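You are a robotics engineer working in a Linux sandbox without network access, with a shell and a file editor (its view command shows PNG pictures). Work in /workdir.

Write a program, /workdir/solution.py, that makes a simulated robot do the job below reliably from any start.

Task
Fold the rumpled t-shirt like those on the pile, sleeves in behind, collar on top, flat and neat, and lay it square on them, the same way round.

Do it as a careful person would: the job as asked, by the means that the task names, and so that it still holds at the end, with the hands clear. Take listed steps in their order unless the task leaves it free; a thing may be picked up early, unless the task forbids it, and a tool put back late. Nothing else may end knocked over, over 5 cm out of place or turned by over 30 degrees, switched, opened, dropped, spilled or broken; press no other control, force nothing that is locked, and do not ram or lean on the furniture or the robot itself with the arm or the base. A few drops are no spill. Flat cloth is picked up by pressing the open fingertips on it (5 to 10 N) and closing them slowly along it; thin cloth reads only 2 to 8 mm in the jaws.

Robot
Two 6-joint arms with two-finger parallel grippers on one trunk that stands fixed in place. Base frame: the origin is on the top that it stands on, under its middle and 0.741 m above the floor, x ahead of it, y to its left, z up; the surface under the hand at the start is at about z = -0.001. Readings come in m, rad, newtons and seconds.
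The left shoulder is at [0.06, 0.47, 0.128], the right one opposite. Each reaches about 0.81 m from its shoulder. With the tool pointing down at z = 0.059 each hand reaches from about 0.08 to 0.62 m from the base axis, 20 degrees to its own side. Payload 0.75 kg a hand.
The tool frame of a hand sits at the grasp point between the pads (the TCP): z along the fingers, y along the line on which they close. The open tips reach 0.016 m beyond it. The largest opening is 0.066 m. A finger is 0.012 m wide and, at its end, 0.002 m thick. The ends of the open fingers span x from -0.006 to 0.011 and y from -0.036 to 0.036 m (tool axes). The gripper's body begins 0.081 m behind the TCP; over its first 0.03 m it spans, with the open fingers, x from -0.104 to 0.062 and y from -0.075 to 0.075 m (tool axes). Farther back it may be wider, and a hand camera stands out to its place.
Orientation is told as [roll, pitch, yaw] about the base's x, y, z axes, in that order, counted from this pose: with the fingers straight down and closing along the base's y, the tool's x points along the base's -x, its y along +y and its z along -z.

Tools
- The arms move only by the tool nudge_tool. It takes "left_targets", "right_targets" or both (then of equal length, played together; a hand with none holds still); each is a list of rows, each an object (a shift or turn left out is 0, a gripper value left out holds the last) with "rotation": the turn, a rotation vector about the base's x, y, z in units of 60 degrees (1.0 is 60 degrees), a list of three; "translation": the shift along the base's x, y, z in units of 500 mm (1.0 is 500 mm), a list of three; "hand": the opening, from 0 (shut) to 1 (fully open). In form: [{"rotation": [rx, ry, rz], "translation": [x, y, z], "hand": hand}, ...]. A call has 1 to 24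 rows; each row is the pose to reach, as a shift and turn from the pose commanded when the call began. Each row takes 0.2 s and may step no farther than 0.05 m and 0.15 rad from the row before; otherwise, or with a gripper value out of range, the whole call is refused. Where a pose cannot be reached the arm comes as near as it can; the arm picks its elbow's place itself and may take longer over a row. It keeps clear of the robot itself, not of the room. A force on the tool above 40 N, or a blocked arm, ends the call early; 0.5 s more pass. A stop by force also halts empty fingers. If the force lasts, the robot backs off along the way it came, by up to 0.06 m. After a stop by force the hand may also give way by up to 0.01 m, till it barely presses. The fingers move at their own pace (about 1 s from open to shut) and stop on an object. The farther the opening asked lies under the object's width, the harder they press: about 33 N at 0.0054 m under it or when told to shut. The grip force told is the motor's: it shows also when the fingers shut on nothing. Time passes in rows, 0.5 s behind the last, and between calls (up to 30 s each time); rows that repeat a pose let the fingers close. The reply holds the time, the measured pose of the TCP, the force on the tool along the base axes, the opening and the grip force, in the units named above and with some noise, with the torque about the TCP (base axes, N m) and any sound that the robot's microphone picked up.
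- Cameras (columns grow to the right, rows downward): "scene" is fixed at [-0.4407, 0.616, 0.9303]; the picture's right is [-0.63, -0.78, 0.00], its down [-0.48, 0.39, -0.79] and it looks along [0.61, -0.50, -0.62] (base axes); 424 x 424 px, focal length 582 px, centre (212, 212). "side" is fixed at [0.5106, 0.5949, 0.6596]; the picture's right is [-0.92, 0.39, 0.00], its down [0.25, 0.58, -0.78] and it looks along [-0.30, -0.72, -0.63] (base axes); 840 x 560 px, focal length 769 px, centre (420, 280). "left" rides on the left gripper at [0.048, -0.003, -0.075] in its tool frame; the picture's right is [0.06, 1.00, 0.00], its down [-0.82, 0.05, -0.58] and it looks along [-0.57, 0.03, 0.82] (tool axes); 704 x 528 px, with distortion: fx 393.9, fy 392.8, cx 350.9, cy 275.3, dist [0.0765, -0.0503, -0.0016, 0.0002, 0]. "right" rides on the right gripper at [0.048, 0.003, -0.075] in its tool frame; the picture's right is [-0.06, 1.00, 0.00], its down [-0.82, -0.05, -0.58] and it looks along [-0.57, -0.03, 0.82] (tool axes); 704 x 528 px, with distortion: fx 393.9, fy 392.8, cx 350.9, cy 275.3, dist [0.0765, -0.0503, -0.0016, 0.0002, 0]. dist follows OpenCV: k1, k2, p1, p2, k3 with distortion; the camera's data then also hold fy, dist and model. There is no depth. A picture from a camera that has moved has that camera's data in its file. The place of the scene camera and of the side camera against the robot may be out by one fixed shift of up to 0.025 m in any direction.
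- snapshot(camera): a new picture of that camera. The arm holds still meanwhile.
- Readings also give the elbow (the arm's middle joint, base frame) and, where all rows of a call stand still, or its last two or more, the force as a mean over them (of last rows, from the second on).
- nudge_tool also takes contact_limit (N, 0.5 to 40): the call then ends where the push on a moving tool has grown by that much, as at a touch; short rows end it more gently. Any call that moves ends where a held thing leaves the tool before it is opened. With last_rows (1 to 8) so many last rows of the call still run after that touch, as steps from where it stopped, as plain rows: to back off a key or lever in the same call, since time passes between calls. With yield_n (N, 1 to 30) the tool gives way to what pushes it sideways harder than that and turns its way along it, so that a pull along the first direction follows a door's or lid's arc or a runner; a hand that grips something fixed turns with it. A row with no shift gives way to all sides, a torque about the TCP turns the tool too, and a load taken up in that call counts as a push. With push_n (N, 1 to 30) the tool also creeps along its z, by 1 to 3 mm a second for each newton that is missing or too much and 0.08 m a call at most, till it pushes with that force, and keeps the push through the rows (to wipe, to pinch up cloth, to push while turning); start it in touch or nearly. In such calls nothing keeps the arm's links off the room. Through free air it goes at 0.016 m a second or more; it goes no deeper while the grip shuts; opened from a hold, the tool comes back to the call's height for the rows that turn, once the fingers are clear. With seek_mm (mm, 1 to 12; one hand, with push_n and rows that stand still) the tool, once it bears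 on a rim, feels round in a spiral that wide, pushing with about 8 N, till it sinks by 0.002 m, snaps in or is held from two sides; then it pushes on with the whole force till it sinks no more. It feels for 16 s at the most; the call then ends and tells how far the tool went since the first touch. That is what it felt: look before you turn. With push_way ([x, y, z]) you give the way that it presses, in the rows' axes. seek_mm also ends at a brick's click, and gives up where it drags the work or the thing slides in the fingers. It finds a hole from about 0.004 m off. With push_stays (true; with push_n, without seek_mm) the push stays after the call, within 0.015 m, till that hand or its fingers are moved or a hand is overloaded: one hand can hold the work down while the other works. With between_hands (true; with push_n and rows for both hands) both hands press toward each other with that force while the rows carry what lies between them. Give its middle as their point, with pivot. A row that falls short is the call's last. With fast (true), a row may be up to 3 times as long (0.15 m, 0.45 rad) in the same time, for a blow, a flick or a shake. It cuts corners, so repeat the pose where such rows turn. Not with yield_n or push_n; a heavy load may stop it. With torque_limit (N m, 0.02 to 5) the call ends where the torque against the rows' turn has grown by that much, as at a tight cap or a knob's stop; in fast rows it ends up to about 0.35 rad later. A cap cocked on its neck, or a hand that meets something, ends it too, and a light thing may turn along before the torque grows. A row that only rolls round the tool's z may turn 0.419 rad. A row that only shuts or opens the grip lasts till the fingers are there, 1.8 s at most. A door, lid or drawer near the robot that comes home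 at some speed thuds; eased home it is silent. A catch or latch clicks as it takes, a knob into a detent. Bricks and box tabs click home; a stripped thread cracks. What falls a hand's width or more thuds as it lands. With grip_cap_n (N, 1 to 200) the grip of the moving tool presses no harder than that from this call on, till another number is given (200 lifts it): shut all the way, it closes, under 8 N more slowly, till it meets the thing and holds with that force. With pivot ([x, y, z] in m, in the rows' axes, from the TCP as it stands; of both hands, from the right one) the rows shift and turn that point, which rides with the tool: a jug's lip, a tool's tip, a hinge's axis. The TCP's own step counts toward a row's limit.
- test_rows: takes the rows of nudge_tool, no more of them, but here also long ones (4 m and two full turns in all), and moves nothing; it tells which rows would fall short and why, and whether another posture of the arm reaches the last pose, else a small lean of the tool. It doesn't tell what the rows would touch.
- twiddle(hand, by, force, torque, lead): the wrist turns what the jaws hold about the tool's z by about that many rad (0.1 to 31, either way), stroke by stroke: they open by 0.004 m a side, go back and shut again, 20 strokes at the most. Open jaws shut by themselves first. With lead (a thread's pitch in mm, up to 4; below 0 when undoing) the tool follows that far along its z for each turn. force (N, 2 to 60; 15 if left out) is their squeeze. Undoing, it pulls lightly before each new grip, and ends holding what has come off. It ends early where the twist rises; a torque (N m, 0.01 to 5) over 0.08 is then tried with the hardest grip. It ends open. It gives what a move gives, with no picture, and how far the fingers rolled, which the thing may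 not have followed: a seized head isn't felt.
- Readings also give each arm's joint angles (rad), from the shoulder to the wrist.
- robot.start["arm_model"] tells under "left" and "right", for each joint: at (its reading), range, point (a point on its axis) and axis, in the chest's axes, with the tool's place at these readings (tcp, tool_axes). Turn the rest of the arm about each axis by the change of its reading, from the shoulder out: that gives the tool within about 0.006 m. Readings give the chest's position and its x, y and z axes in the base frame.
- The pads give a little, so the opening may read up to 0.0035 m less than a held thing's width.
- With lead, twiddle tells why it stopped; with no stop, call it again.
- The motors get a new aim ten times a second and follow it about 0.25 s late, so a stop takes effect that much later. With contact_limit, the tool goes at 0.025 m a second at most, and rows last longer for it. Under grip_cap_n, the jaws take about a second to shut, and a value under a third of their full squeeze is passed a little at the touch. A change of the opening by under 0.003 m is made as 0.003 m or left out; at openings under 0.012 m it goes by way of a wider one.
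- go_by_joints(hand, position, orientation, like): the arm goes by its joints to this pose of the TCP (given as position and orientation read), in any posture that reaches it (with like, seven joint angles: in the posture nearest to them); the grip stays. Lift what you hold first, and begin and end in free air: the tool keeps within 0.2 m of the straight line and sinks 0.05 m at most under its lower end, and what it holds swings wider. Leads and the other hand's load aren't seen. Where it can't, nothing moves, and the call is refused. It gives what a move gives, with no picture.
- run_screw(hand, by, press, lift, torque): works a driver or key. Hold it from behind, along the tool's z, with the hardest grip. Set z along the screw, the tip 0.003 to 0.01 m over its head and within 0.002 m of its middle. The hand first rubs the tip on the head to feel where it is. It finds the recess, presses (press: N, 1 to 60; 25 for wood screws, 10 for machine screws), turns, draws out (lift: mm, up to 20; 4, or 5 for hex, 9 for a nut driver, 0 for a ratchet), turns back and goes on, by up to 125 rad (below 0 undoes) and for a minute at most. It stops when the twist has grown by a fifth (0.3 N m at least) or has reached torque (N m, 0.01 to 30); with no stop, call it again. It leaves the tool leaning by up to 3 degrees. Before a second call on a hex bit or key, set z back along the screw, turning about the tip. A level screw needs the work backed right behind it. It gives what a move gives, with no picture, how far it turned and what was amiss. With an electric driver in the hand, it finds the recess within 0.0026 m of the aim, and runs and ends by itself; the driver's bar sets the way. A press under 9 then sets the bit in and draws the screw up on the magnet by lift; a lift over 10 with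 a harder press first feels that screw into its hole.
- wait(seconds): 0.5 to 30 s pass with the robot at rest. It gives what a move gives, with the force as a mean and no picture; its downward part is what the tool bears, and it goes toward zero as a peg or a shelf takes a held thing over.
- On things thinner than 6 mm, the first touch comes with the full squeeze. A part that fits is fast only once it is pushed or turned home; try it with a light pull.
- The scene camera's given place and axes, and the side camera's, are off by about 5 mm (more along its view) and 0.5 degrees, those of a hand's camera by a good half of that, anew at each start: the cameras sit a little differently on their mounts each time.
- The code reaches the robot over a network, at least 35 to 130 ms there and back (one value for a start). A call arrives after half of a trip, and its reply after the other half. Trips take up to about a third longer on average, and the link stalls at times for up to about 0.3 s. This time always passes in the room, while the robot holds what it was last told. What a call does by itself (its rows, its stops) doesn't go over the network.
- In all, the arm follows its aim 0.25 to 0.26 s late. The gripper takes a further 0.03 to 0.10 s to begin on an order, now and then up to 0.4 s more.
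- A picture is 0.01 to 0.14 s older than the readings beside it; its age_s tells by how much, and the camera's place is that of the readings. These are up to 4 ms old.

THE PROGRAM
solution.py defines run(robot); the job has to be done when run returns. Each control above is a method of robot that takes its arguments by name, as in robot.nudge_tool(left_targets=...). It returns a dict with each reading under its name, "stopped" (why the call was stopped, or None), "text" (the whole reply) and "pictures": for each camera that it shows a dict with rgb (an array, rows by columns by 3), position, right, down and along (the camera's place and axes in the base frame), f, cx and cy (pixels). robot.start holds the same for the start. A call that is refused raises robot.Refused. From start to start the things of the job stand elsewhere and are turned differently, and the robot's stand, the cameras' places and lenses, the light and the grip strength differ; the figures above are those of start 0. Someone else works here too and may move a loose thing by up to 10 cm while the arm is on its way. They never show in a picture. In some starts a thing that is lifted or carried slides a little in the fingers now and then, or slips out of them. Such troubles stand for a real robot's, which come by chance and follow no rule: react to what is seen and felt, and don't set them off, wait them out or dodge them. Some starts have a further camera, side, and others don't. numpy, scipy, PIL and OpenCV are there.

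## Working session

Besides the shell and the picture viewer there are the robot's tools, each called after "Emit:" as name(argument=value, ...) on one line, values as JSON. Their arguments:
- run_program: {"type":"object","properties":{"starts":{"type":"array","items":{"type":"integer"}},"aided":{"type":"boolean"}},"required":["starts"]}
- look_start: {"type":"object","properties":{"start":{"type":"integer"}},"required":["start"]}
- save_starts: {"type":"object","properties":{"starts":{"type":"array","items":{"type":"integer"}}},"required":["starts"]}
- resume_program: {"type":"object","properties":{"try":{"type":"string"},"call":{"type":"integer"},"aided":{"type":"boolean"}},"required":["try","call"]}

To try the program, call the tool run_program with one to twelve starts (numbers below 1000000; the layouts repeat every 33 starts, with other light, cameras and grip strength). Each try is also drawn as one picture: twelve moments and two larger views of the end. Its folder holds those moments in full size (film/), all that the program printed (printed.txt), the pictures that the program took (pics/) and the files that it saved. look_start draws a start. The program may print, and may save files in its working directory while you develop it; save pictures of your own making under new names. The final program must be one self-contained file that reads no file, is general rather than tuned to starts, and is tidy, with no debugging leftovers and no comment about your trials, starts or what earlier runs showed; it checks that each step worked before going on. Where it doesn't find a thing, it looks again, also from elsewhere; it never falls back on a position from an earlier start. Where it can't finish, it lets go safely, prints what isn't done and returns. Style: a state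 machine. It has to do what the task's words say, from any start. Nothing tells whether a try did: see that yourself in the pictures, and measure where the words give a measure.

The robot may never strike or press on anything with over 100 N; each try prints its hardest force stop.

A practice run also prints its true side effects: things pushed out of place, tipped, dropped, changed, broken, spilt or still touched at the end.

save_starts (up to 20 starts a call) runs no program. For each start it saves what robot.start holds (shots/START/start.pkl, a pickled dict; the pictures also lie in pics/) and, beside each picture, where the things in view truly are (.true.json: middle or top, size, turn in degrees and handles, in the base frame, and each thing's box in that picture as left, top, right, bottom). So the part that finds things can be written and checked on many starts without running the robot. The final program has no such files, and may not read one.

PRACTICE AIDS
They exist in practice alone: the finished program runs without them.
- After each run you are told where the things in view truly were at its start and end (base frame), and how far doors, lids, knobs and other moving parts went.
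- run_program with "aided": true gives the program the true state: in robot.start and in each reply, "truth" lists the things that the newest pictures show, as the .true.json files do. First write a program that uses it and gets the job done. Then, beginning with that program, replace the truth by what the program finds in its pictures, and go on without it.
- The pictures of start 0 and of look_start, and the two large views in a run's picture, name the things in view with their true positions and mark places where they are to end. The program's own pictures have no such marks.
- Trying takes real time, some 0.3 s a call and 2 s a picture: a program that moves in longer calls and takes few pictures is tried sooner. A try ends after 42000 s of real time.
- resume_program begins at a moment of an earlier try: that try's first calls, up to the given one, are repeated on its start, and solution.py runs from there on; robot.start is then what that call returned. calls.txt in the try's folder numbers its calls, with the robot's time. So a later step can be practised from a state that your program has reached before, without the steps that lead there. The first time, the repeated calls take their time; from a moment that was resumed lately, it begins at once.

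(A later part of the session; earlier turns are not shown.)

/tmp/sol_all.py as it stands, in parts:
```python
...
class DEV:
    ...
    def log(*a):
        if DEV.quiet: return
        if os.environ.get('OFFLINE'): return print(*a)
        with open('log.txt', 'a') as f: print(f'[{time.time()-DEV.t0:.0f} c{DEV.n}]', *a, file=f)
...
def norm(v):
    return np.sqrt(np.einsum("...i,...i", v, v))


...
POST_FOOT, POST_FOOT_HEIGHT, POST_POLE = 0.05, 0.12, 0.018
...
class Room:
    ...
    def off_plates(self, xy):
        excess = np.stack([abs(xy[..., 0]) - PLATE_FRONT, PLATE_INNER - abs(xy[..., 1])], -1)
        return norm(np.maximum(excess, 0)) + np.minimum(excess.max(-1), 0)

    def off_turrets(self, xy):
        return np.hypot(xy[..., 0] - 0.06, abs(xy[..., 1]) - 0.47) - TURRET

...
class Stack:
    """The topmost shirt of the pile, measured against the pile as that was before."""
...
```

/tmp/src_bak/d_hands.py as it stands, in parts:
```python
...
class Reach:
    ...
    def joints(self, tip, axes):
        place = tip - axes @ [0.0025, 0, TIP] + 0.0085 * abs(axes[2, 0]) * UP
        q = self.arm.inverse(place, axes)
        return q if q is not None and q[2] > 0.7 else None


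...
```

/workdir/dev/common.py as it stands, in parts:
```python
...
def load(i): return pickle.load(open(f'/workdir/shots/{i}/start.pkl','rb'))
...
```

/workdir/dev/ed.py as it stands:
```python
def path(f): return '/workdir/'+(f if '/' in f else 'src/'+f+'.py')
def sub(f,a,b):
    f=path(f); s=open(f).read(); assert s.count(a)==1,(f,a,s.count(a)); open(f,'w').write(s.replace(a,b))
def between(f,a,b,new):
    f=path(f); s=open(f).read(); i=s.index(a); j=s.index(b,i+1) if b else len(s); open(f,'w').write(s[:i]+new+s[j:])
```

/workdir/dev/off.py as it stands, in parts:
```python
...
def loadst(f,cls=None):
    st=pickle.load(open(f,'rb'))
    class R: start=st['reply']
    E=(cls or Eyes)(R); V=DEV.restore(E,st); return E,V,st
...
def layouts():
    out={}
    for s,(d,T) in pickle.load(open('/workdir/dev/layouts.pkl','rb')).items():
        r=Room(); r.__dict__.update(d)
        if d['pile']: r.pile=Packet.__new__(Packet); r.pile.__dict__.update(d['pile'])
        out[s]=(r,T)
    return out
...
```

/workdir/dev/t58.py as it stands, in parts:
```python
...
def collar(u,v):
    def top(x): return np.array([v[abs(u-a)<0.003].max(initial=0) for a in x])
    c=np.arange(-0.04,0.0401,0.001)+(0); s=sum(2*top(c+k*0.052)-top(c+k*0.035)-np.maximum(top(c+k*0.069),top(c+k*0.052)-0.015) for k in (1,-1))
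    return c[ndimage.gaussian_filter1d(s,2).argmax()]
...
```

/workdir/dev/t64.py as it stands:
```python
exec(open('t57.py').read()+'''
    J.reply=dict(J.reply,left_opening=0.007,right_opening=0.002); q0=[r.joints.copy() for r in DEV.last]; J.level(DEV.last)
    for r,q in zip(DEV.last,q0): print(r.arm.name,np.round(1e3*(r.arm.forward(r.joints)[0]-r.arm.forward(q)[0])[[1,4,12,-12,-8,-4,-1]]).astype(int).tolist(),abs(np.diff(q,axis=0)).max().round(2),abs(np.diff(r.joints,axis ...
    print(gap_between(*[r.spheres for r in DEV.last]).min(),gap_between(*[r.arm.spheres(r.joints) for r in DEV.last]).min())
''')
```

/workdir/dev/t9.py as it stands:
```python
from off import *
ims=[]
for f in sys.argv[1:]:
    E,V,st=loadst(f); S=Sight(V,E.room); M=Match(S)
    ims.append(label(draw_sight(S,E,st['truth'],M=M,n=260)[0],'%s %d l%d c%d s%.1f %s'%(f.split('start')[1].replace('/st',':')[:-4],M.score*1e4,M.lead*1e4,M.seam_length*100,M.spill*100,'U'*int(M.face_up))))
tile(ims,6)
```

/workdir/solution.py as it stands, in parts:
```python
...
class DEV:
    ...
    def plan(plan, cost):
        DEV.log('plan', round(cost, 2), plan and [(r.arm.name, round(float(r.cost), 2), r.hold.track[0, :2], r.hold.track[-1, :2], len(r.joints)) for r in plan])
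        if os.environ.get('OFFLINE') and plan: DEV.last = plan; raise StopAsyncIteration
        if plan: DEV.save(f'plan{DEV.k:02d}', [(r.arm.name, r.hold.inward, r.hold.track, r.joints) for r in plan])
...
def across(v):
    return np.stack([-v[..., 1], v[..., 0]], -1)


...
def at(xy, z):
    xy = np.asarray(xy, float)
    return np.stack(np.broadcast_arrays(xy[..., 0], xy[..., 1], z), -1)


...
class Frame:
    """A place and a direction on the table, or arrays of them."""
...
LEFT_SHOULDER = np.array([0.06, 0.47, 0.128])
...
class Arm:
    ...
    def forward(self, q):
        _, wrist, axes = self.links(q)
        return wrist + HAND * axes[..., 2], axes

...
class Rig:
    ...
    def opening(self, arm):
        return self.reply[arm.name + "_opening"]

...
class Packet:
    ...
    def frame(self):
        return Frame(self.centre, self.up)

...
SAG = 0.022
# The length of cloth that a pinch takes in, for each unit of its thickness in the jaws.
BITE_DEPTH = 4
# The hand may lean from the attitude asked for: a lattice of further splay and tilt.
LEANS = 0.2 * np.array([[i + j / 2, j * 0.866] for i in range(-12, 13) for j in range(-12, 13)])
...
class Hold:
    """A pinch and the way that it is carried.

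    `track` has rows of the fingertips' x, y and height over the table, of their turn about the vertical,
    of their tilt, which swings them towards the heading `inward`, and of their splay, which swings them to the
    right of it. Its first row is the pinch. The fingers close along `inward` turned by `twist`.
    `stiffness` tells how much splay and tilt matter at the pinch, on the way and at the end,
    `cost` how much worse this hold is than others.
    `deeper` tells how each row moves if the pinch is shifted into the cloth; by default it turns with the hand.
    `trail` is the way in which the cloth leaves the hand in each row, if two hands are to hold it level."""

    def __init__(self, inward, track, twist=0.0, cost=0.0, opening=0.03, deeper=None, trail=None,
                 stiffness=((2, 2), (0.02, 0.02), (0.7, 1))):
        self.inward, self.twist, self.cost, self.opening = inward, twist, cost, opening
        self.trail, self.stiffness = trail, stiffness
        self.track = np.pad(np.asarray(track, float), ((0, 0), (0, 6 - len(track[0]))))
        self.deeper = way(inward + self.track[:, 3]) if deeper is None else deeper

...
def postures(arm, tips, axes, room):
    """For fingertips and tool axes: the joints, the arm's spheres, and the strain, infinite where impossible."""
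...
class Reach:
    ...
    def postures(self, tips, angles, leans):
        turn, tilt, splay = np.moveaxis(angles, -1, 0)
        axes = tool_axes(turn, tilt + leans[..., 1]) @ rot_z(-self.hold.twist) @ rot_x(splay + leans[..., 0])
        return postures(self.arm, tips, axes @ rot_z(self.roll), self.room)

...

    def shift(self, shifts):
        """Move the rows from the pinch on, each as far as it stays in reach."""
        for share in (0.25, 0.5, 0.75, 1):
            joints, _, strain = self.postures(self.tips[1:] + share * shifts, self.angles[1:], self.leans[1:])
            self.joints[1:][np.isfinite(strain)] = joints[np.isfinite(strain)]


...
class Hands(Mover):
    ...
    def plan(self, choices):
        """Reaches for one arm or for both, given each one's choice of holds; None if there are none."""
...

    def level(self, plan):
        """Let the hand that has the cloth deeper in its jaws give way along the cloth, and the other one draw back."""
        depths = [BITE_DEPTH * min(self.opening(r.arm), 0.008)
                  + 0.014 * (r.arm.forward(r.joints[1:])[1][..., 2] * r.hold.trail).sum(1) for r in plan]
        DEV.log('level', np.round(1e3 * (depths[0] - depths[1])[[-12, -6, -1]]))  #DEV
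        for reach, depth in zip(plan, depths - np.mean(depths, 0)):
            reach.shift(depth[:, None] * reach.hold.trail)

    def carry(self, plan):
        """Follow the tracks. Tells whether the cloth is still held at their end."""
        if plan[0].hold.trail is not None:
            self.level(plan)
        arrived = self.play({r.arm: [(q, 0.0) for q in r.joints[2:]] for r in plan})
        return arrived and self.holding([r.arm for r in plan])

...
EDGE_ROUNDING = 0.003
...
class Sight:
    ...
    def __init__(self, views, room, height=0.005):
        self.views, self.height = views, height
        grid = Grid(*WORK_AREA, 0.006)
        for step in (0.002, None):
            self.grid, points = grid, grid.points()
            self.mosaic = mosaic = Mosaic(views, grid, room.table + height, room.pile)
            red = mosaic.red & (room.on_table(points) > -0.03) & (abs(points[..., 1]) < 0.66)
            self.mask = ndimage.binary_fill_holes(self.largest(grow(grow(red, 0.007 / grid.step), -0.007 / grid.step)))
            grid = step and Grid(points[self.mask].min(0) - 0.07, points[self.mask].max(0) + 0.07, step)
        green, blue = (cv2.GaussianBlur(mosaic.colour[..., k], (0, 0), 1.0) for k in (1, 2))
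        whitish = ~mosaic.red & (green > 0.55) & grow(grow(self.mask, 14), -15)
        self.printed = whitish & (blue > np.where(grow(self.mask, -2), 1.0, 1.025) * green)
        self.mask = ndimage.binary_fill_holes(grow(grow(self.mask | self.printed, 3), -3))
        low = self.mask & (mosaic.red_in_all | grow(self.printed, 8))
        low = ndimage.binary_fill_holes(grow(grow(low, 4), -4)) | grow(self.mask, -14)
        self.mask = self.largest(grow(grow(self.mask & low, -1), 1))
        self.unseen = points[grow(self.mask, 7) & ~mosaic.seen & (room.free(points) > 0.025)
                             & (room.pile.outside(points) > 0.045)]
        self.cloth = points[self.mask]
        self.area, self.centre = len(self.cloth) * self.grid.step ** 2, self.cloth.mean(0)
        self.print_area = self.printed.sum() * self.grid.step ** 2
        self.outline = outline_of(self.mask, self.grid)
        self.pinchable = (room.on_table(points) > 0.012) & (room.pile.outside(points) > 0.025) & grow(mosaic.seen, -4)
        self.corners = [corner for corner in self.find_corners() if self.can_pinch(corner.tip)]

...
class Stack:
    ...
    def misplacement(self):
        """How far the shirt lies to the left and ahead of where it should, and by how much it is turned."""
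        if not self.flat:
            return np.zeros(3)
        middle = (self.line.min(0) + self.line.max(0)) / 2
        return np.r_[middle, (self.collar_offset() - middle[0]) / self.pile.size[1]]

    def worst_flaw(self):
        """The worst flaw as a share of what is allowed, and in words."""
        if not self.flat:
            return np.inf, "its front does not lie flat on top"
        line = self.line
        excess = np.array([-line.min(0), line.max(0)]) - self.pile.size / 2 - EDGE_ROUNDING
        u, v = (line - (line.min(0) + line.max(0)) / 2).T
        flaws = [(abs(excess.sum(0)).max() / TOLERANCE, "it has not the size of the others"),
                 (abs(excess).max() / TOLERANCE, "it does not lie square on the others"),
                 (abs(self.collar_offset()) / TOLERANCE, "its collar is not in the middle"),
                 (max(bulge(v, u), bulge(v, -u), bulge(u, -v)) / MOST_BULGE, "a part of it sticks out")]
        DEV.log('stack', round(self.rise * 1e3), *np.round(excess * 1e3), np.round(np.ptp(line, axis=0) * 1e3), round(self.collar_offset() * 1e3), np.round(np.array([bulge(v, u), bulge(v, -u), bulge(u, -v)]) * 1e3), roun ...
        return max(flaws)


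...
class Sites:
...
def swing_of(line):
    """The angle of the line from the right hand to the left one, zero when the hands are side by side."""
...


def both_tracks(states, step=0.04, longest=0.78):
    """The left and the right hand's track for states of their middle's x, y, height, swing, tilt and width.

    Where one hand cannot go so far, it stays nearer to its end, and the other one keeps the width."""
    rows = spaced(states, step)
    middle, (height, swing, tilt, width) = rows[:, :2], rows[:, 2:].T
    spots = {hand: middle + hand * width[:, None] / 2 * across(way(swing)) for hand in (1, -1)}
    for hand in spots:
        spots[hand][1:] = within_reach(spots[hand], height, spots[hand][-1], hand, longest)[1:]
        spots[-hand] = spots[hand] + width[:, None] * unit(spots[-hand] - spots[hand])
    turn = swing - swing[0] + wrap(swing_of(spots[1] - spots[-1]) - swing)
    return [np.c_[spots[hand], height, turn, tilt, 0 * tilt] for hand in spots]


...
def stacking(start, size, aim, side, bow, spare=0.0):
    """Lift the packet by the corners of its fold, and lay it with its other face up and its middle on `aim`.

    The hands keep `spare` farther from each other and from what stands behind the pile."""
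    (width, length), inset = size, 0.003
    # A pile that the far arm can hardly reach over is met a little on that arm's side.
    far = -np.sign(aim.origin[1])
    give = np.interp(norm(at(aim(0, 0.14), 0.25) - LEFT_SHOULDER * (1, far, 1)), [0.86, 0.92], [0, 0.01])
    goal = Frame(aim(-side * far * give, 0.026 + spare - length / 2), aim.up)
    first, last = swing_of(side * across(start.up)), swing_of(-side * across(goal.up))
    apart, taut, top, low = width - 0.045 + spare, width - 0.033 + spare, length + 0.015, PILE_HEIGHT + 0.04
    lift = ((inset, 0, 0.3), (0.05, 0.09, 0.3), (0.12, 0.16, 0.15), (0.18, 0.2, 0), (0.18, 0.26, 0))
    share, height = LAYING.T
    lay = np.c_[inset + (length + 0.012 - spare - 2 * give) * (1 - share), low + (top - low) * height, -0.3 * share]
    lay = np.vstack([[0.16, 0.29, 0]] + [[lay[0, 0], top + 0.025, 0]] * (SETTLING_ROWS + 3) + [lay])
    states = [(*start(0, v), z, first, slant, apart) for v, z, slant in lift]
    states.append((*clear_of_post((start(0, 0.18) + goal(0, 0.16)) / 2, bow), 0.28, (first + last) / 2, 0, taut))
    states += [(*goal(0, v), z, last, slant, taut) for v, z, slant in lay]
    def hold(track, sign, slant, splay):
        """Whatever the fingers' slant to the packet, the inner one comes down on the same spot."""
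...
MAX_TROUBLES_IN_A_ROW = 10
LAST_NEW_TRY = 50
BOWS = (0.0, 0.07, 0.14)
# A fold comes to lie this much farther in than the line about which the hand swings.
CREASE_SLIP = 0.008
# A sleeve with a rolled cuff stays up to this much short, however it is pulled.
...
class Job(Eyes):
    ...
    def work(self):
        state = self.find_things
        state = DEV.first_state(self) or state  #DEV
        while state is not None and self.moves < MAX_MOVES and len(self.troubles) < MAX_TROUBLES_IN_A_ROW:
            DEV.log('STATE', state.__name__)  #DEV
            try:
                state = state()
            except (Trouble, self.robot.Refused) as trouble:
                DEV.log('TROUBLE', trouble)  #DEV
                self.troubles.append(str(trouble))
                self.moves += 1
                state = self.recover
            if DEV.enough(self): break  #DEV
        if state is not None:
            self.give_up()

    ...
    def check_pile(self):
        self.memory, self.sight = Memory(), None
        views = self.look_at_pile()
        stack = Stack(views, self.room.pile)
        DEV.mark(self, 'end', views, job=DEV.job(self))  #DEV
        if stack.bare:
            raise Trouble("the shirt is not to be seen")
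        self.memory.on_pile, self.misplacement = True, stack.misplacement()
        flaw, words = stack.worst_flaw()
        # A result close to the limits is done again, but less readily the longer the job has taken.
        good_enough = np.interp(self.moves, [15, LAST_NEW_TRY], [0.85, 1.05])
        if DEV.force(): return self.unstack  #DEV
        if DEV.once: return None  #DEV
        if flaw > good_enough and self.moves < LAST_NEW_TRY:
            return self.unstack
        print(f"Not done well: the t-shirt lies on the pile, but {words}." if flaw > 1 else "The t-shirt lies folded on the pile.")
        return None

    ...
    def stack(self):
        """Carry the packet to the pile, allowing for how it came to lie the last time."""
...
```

```bash
cd /workdir/dev; R=../runs/089_start; timeout 300 python3 t57.py 089_118:07 089_130:07; grep -E "\] (half|sides|plan|pinch|TROUBLE)" ${R}128/log.txt | tail -26 | head -20 | cut -d']' -f2- | sed 's/array//g; s/  */ /g' | cut -c1-120; grep -E "\] (sides|plan|hover)" ${R}118/log.txt | tail -4| sed 's/array//g; s/  */ /g'; python3 t9.py ${R}128/st{06,07,08,09,10,11,12}.pkl ${R}118/st0{4,5,6,7}.pkl ${R}130/st07.pkl && echo ok
```

```text
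089_118:07 6s ax-0.00 [ -0. -83.]  | l c5.7 sl1.1 sp0.90 [ 4 0 0 0 0 0 0 0 -3 -5] t[ 0 5 11] | r c2.7 sl0.8 sp0.90 [ 0 0 0 0 0 -3 -2 0 1 1] t[-13 -1  2]
089_130:07 0s ax0.03 [ -0. -85.]  | l c0.8 sl0.8 sp1.25 [ 2 -2 -2 0 -1 0 0 0 0 0] t[0 0 0] | r c1.0 sl0.8 sp1.25 [ 2 0 0 -1 -1 -2 -2 -1 0 0] t[-3 0 0]
 plan 0.18 [('right', 0.18, ([ 0.179, -0.344]), ([ 0.195, -0.393]), 8)]
 pinch 0 [0.0032]
 half [0.321 0.233 0.205] [0.22 0.113] [-0.219 0.109]
 plan 1.82 [('right', 0.29, ([ 0.114, -0.312]), ([ 0.103, -0.28 ]), 34), ('left', 0.78, ([ 0.163, -0.023]), ([0.179, 0.0
 pinch 0 [0.0036, 0.004]
 half [0.325 0.244 0.243] [0.193 0.136] [-0.199 0.129]
 plan 0.15 [('right', 0.15, ([ 0.197, -0.347]), ([ 0.202, -0.388]), 7)]
 pinch 0 [0.0032]
 half [0.324 0.242 0.238] [0.199 0.127] [-0.232 0.119]
 plan 0.05 [('left', 0.05, ([0.282, 0.013]), ([0.31, 0.04]), 10)]
 pinch 0 [0.0029]
 half [0.324 0.24 0.24 ] [0.203 0.132] [-0.243 0.122]
 plan 0.38 [('right', 0.38, ([ 0.182, -0.361]), ([ 0.19 , -0.388]), 8)]
 pinch 0 [0.0029]
 half [0.322 0.24 0.24 ] [0.212 0.115] [-0.245 0.12 ]
 plan 0.12 [('right', 0.12, ([0.288, 0.039]), ([ 0.218, -0.204]), 16)]
 pinch 0 [0.0032]
 sides [0.216 0.238] [0.109 0.107 0.103 0.099 0.096] [0.111 0.163 0.194 0.158 0.121]
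 plan 1.1 [('right', 0.71, ([ 0.152, -0.332]), ([-0.225, -0.285]), 46)]
 pinch 0 [0.0029]
[2576 c195] sides [0.161 0.224] [0.082 0.083 0.081 0.077 0.075] [0.081 0.082 0.081 0.078 0.075]
[2593 c204] plan 8.41 [('right', 2.65, ([ 0.143, -0.196]), ([0.15 , 0.214]), 48), ('left', 5.77, ([ 0.122, -0.079]), ([0.089, 0.326]), 48)]
[2601 c206] hover shift mm [-4 -2] changed cm2 0.0
[2601 c207] hover shift mm [-8 -2] changed cm2 0.0
ok
```

View /workdir/pics/m.png

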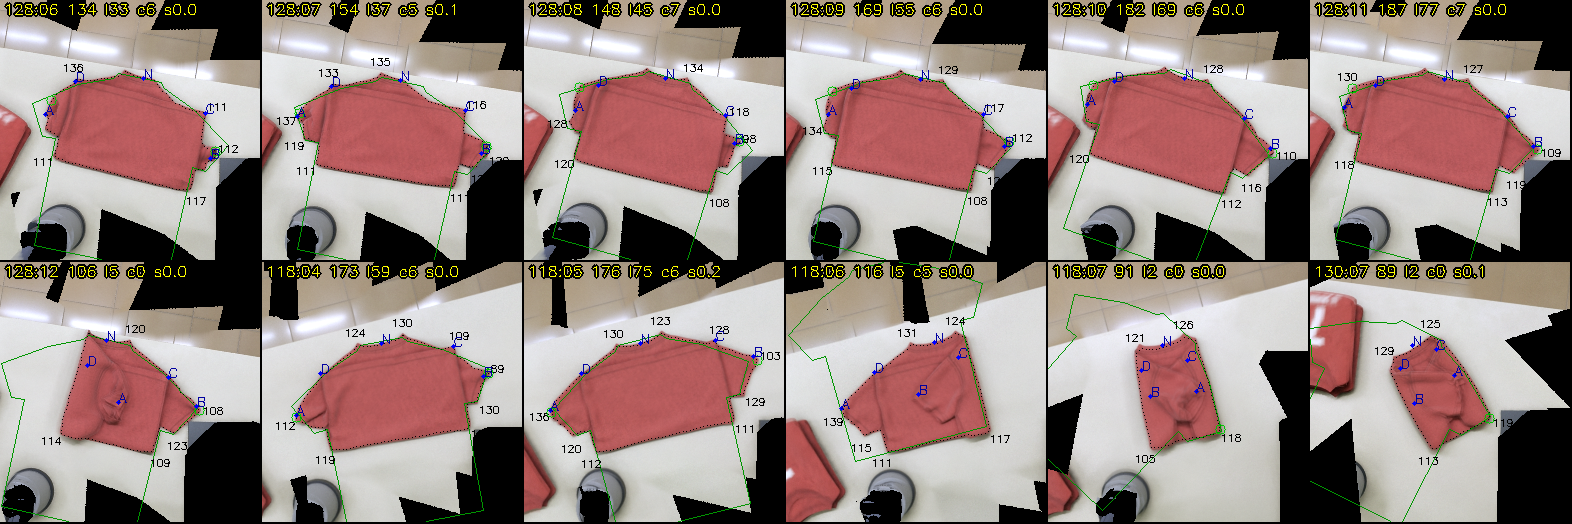

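```bash
cd /workdir/dev; cat > t65.py <<'EOF'
import glob,re,pickle,numpy as np
num=lambda s:[float(x) for x in re.findall(r'-?\d+\.\d*',s)]
A=[];B=[]
for d in sorted(glob.glob('/workdir/runs/08[02789]_start*')):
    half=None;one=None;mark=None; c0=.0785-.004*(d.split('runs/')[1]>'088')
    for l in open(d+'/log.txt'):
        b=l.split('] ',1)[-1]
        if b.startswith('MARK'): mark=int(b.split()[1])
        if b.startswith('half '): half=num(b);one=None
        if b.startswith('sides '):
            m=pickle.load(open(d+'/st%02d.pkl'%mark,'rb'))['job']['memory']; s=m['folded_sides']; x=num(b); e=np.array(x[2:]).reshape(2,5)
            if len(s)==1 and one is None:
                one=e; u=abs(half[3] if s[0]==1 else half[5]); uo=abs(half[3] if s[0]==-1 else half[5]); A.append((u-half[0]/2,x[0]-half[0]/2-c0,len(m['tugs']),uo-half[0]/2))
            elif len(s)==2 and one is not None:
                k=int(s[1]==-1); B.append((one[k].max()-one[k][0],x[0]-.157,0,0)); one=None
for X in (A,B):
    X=np.array(X)*1e3
    for lo,hi in ((0,50),(50,60),(60,70),(70,78),(78,84),(84,120)):
        k=(X[:,0]>=lo)&(X[:,0]<hi); print(lo,k.sum(),*(X[k,1].round().astype(int) if k.sum()<12 else (X[k,1].mean().round(1),X[k,1].std().round(1))))
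    print()
EOF
python3 t65.py
```

```text
0 5 4 -1 -24 -3 -3
50 3 7 1 -20
60 3 -4 0 -7
70 15 2.5 6.9
78 18 -0.0 6.9
84 27 -0.1 4.6

0 6 11 60 4 8 3 8
50 2 16 -1
60 3 9 12 -4
70 14 2.2 4.7
78 29 3.9 6.6
84 15 5.9 6.8
```

```bash
cd /workdir/dev; cat > /tmp/e1.py <<'EOF'
from ed import *
between('d_hands','''        """Let the hand that has the cloth deeper''','''        DEV.log('level\'''','''        """Let the hand that takes up more of the cloth give way along it, and the other one draw back."""
        depths = [BITE_DEPTH * min(self.opening(r.arm), 0.008)
                  + (r.arm.forward(r.joints[1:])[1][..., 2] * r.hold.trail) @ POINTING_DEPTH for r in plan]
''')
sub('d_hands','''BITE_DEPTH = 4
''','''BITE_DEPTH = 4
# Fingers take up less of lying cloth if they point along it, and hold hanging cloth higher if they point down.
POINTING_DEPTH = np.array([-0.018, -0.018, 0.01])
''')
sub('h_tracks','aim(-side * far * give, ','aim(-side * far * give / 2, ')
EOF
PYTHONPATH=. python3 /tmp/e1.py; timeout 300 python3 t64.py 089_118:07; cat > fin.sh <<'EOF'
#!/bin/sh
cd /workdir; cat src/head.txt src/[a-z]_*.py | grep -v '#DEV$' > solution.py; python3 -m py_compile solution.py; grep -c DEV solution.py; wc solution.py
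EOF
chmod +x fin.sh; cat > ../src/head.txt <<'EOF'
"""Fold a rumpled t-shirt and lay it square on a pile of folded ones.

The job is a state machine (class Job, at the end). It looks at the shirt after every move and chooses the next:

    find_things   map the table, find the pile, calibrate the arms on their own pictures
    hang          lift the shirt by one corner and lay it as a strip
    spread        stretch it between two corners, till it lies open and face up
    halve         lift it by its waist and lay it doubled, face down
    tug           draw the sleeves out straight
    fold_side     swing each side in by its sleeve
    stack         lift the packet by its fold and lay it face up on the pile
    check_pile    measure it against the pile; take it off and begin again if it is not neat

Lengths are in metres and angles in radians, in the robot's base frame.
"""
EOF
./fin.sh; python3 -m pyflakes ../solution.py 2>&1 | head; awk 'length>125' ../solution.py | wc -l; python3 - <<'EOF'
import ast,re,collections
s=open('/workdir/solution.py').read(); w=collections.Counter(re.findall(r'[A-Za-z_]\w*',s)); t=ast.parse(s)
names={n.name for n in ast.walk(t) if isinstance(n,(ast.FunctionDef,ast.ClassDef))}|{n.id for n in ast.walk(t) if isinstance(n,ast.Name) and isinstance(n.ctx,ast.Store)}
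print('once',[n for n in names if w[n]<2])
st={n.attr for n in ast.walk(t) if isinstance(n,ast.Attribute) and isinstance(n.ctx,ast.Store)}; ld={n.attr for n in ast.walk(t) if isinstance(n,ast.Attribute) and isinstance(n.ctx,ast.Load)}; print('attrs',st-ld)
for f in ast.walk(t):
    if isinstance(f,ast.FunctionDef):
        a={n.id for n in ast.walk(f) if isinstance(n,ast.Name) and isinstance(n.ctx,ast.Store)}|{x.arg for x in f.args.args}; b={n.id for n in ast.walk(f) if isinstance(n,ast.Name) and isinstance(n.ctx,ast.Load)}
        if a-b-{'_','self'}: print(f.name,a-b)
EOF
```

```text
089_118:07 7s ax-0.00 [ -0. -83.]  | l c5.7 sl1.1 sp0.90 [ 4 0 0 0 0 0 0 0 -3 -5] t[ 0 5 11] | r c2.7 sl0.8 sp0.90 [ 0 0 0 0 0 -3 -2 0 1 1] t[-13 -1  2]
right [[0, 0, 0], [0, 0, 5], [0, 0, 10], [0, 0, 12], [8, 4, 9], [12, 7, 6], [15, 8, 0]] 0.29 0.33
left [[0, 0, 0], [0, 0, -5], [0, 0, -10], [0, 0, -12], [-8, -4, -9], [-12, -7, -5], [-15, -8, 0]] 0.19 0.2
0.030482401490211482 0.030212857977359793
0
  2087  12574 102063 solution.py
python3.13: No module named pyflakes
10
once ['__getitem__', 'SHOULDER', 'COLLAR', 'NECK', 'CUFF']
attrs {'area'}
```

```bash
cd /workdir/dev; cat > t66.py <<'EOF'
from off import *
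for f in sys.argv[1:]:
    E,V,st=loadst(f); P=E.room.pile; S=Stack(V,P); xy=P.frame(*S.line.T); c=np.array([P.frame(a*P.size[0]/2,b*P.size[1]/2) for a in (1,-1) for b in (1,-1)])
    print(f,E.room.off_turrets(xy).min().round(3),E.room.off_plates(xy).min().round(3),E.room.off_turrets(c).min().round(3),st['truth']['corners'])
for s,(r,T) in sorted(layouts().items()):
    P=r.pile; c=np.array([P.frame(a*P.size[0]/2,b*P.size[1]/2) for a in (1,0,-1) for b in (1,0,-1)]); d=r.off_turrets(c).min(),norm(c).min()-POST_FOOT
    if min(d)<0.05: print(s,np.round(d,3),end=';')
EOF
R=../runs; python3 t66.py $R/089_start118/st08.pkl $R/088_start85/st09.pkl $R/088_start45/st08.pkl $R/082_start45/st08.pkl; ls $R/089_start118/film | tail -3; python3 -c "
import cv2; i=cv2.imread('$R/089_start118/film.png'); print(i.shape); cv2.imwrite('/workdir/pics/m.png',i[int(i.shape[0]*.55):])"
```

```text
../runs/089_start118/st08.pkl 0.008 -0.012 0.017 [[0.18, 0.191, 0.056], [0.149, 0.361, 0.04], [-0.076, 0.274, 0.031], [0.009, 0.131, 0.035]]
../runs/088_start85/st09.pkl 0.008 -0.012 0.017 [[0.176, 0.197, 0.06], [0.108, 0.371, 0.047], [-0.073, 0.263, 0.042], [0.009, 0.116, 0.039]]
../runs/088_start45/st08.pkl 0.06 0.038 0.057 [[0.087, 0.171, 0.061], [0.006, 0.322, 0.06], [-0.177, 0.235, 0.048], [-0.081, 0.071, 0.048]]
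../runs/082_start45/st08.pkl 0.047 0.024 0.058 [[0.083, 0.183, 0.055], [0.01, 0.331, 0.068], [-0.189, 0.221, 0.037], [-0.085, 0.081, 0.058]]
4 [0.08  0.043];8 [0.048 0.07 ];13 [0.122 0.026];19 [0.017 0.048];21 [0.038 0.226];22 [0.035 0.102];24 [0.031 0.109];26 [0.042 0.217];30 [0.029 0.12 ];32 [0.003 0.166];09_301s.png
10_378s.png
11_443s.png
(1000, 1280, 3)
```

View /workdir/pics/m.png

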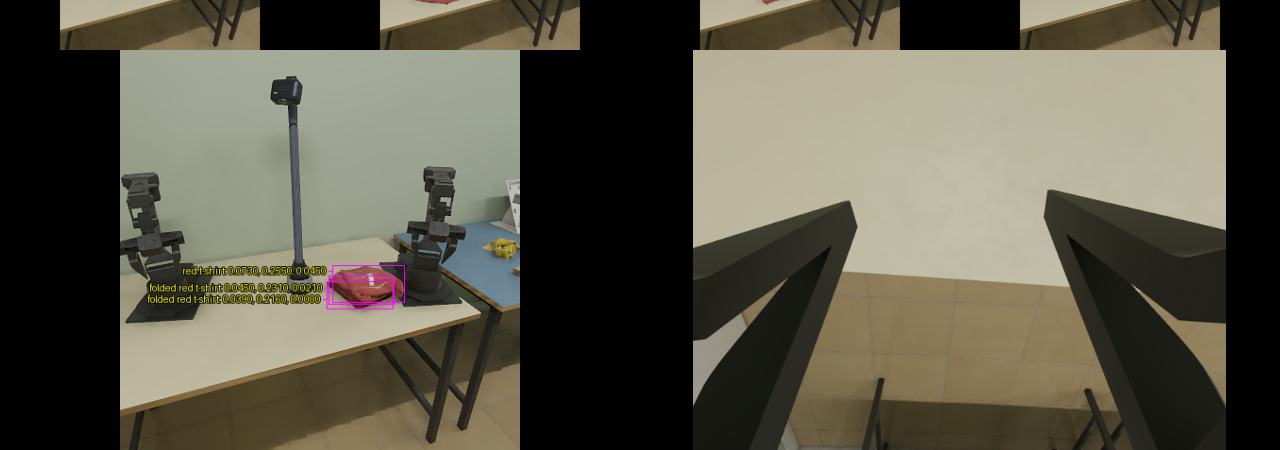

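```bash
cd /workdir/dev; cat > /tmp/e1.py <<'EOF'
from ed import *
between('h_tracks','''    # A pile that the far arm can hardly''','''    first, last = swing_of(side * across(start.up))''','''    # Beside an arm's base the packet is laid a little away from it, and the far arm has to stretch and to start short.
    near, far = (LEFT_SHOULDER * (1, s * np.sign(aim.origin[1]), 1) for s in (1, -1))
    aside = np.interp(norm(aim.origin - near[:2]), [0.25, 0.28], [0.006, 0]) * side * np.sign(near[1])
    give = np.interp(norm(at(aim(0, 0.14), 0.25) - far), [0.86, 0.92], [0, 0.01])
    goal = Frame(aim(aside, 0.026 + spare - length / 2), aim.up)
''')
between('d_hands','''    def shift(self, shifts):''','''            joints, _, strain = self.postures(self.tips[1:]''','''    def allow_for(self, bite):
        """Give way along the cloth by as much as the grip takes up more of it than usual, as far as that is in reach."""
        pointing = self.arm.forward(self.joints[1:])[1][..., 2] * self.hold.trail
        shifts = (BITE_DEPTH * min(bite, 0.008) + pointing @ POINTING_DEPTH - USUAL_DEPTH)[:, None] * self.hold.trail
        for share in (0.25, 0.5, 0.75, 1):
''')
between('d_hands','''    def level(self, plan):''','''    def carry(self, plan):''','')
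sub('d_hands','''        if plan[0].hold.trail is not None:
            self.level(plan)
''','''        for reach in plan:
            if reach.hold.trail is not None:
                reach.allow_for(self.opening(reach.arm))
''')
sub('d_hands','''# The length of cloth that a pinch takes in, for each unit of its thickness in the jaws.
BITE_DEPTH = 4
''','''# The length of cloth that a grip on the packet takes up: usually, and for each unit of its thickness in the jaws.
USUAL_DEPTH, BITE_DEPTH = 0.019, 4
''')
sub('d_hands','''in each row, if two hands are to hold it level."""''','''in each row, if the size of the bite is to be allowed for."""''')
sub('f_shirt','''        self.area, self.centre = len(self.cloth) * self.grid.step ** 2, self.cloth.mean(0)
        self.print_area = self.printed.sum() * self.grid.step ** 2
''','''        self.centre = self.cloth.mean(0)
''')
between('f_shirt','''    def worst_flaw(self):''','''        flaws = [(abs''','''    def excess(self):
        """How far the shirt reaches beyond the pile: a row for its right side and its fold, one for its left and its collar."""
        return np.array([-self.line.min(0), self.line.max(0)]) - self.pile.size / 2 - EDGE_ROUNDING

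    def worst_flaw(self):
        """The worst flaw as a share of what is allowed, and in words."""
        if not self.flat:
            return np.inf, "its front does not lie flat on top"
        line, excess = self.line, self.excess()
        u, v = (line - self.misplacement()[:2]).T
''')
sub('i_job','''        print(f"Not done well: the t-shirt lies on the pile, but {words}." if flaw > 1 else "The t-shirt lies folded on the pile.")
''','''        if flaw > 1:
            print(f"Not done well: the t-shirt lies on the pile, but {words}.")
        else:
            size, edges = (100 * abs(errors).max() for errors in (stack.excess().sum(0), stack.excess()))
            print(f"Done in {self.moves} moves: the t-shirt is within {size:.1f} cm of the pile's size and {edges:.1f} cm of its edges.")
''')
sub('i_job','''            except (Trouble, self.robot.Refused) as trouble:
                DEV.log('TROUBLE', trouble)  #DEV
''','''            except (Trouble, self.robot.Refused, *SENSELESS) as trouble:
                DEV.log('TROUBLE', trouble, *[__import__('traceback').format_exc()] * isinstance(trouble, SENSELESS))  #DEV
''')
sub('i_job','''LAST_NEW_TRY = 50
''','''LAST_NEW_TRY = 50
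# How the geometry fails on a picture that makes no sense.
SENSELESS = (ValueError, IndexError, TypeError, ArithmeticError, cv2.error)
''')
sub('i_job','[0.85, 1.05])','[0.85, 1.0])')
EOF
PYTHONPATH=. python3 /tmp/e1.py; sed -i 's/J.level(DEV.last)/[r.allow_for(J.opening(r.arm)) for r in DEV.last]/' t64.py; timeout 300 python3 t64.py 089_118:07 089_125:08; ./fin.sh; awk 'length>125 {print FILENAME":"FNR": "$0}' ../solution.py
```

```text
089_118:07 6s ax-0.00 [  6. -83.]  | l c5.6 sl1.1 sp0.90 [ 4 0 0 0 0 0 0 0 -3 -5] t[ 0 5 11] | r c2.4 sl0.8 sp0.90 [ 0 0 0 0 0 -3 -3 0 0 1] t[-12  0  2]
right [[0, 0, 0], [0, 0, 3], [0, 0, 5], [0, 0, 8], [7, 4, 9], [9, 5, 4], [11, 6, 0]] 0.38 0.39
left [[0, 0, 0], [0, 0, -6], [0, 0, -15], [0, 0, -15], [-8, -4, -9], [-15, -8, -7], [-19, -11, 0]] 0.19 0.2
0.030482401490211482 0.030212857977359682
089_125:08 9s ax0.03 [  6. -82.]  | l c13.0 sl0.8 sp0.90 [0 0 0 1 1 5 5 0 1 0] t[-15 -7 -1] | r c2.2 sl0.4 sp0.55 [ 2 0 0 0 0 0 0 0 0 -4] t[0 0 3]
right [[0, 0, 0], [0, 0, 3], [0, 0, 2], [0, 0, 2], [-3, 1, 4], [-7, 4, 3], [-7, 4, 0]] 0.29 0.32
left [[0, 0, 0], [0, 0, -6], [0, 0, -15], [0, 0, -9], [2, -1, -3], [4, -2, -2], [5, -2, 0]] 0.41 0.56
0.023176399409770967 0.0231764654139945
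0
  2092  12641 102564 solution.py
../solution.py:249:             if self.reply["stopped"] or max(norm(pose_of(self.reply, arm.name)[0] - arm.commanded[0]) for arm in batch) > 0.055:
../solution.py:761:         """After misses, take a bigger bite with the outer finger lower. Keep the fingertips from straddling a plate's edge."""
../solution.py:1094: PRINT = np.array([(-0.05, 0.24), (-0.05, 0.21), (0.05, 0.21), (0.05, 0.24), (0.02, 0.245), (0.02, 0.33), (-0.02, 0.33), (-0.02, 0.245)])
../solution.py:1259:             return np.min([cv2.filter2D(lines, -1, part / part.sum(), borderType=cv2.BORDER_CONSTANT) for part in parts], 0).max()
../solution.py:1262:         neckline = max(strength(-bend * u ** 2, [(-0.047, -0.022), (-0.022, 0.022), (0.022, 0.047)]) for bend in range(13, 22, 2))
../solution.py:1370:         """How far the shirt reaches beyond the pile: a row for its right side and its fold, one for its left and its collar."""
../solution.py:1654:         for share, height, tilt in ((0.28, 0.45, -0.07), (0.7, 0.82, -0.2), (1.2, 0.85, -0.4), (1.7, 0.5, -0.58), (2, 0, -0.65))]
../solution.py:1692:     return [[hold(track, sign, slant, splay) for slant in (0.4, 0.8, 1.1) for splay in (0.2, 0.55, 0.9, 1.25) if splay > slant - 0.6]
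../solution.py:1857:             print(f"Done in {self.moves} moves: the t-shirt is within {size:.1f} cm of the pile's size and {edges:.1f} cm of its edges.")
../solution.py:1982:             holds = stacking(Frame(site(0, -0.015), site.up), (PACKET_WIDTH, PACKET_LENGTH), self.room.pile.frame, self.side, 0.03)
../solution.py:2032:                 yield dict(zip(self.arms, stacking(self.fold.axis(), size, aim, self.side, bow, spare))), True, 3 * bow + 1000 * spare
```

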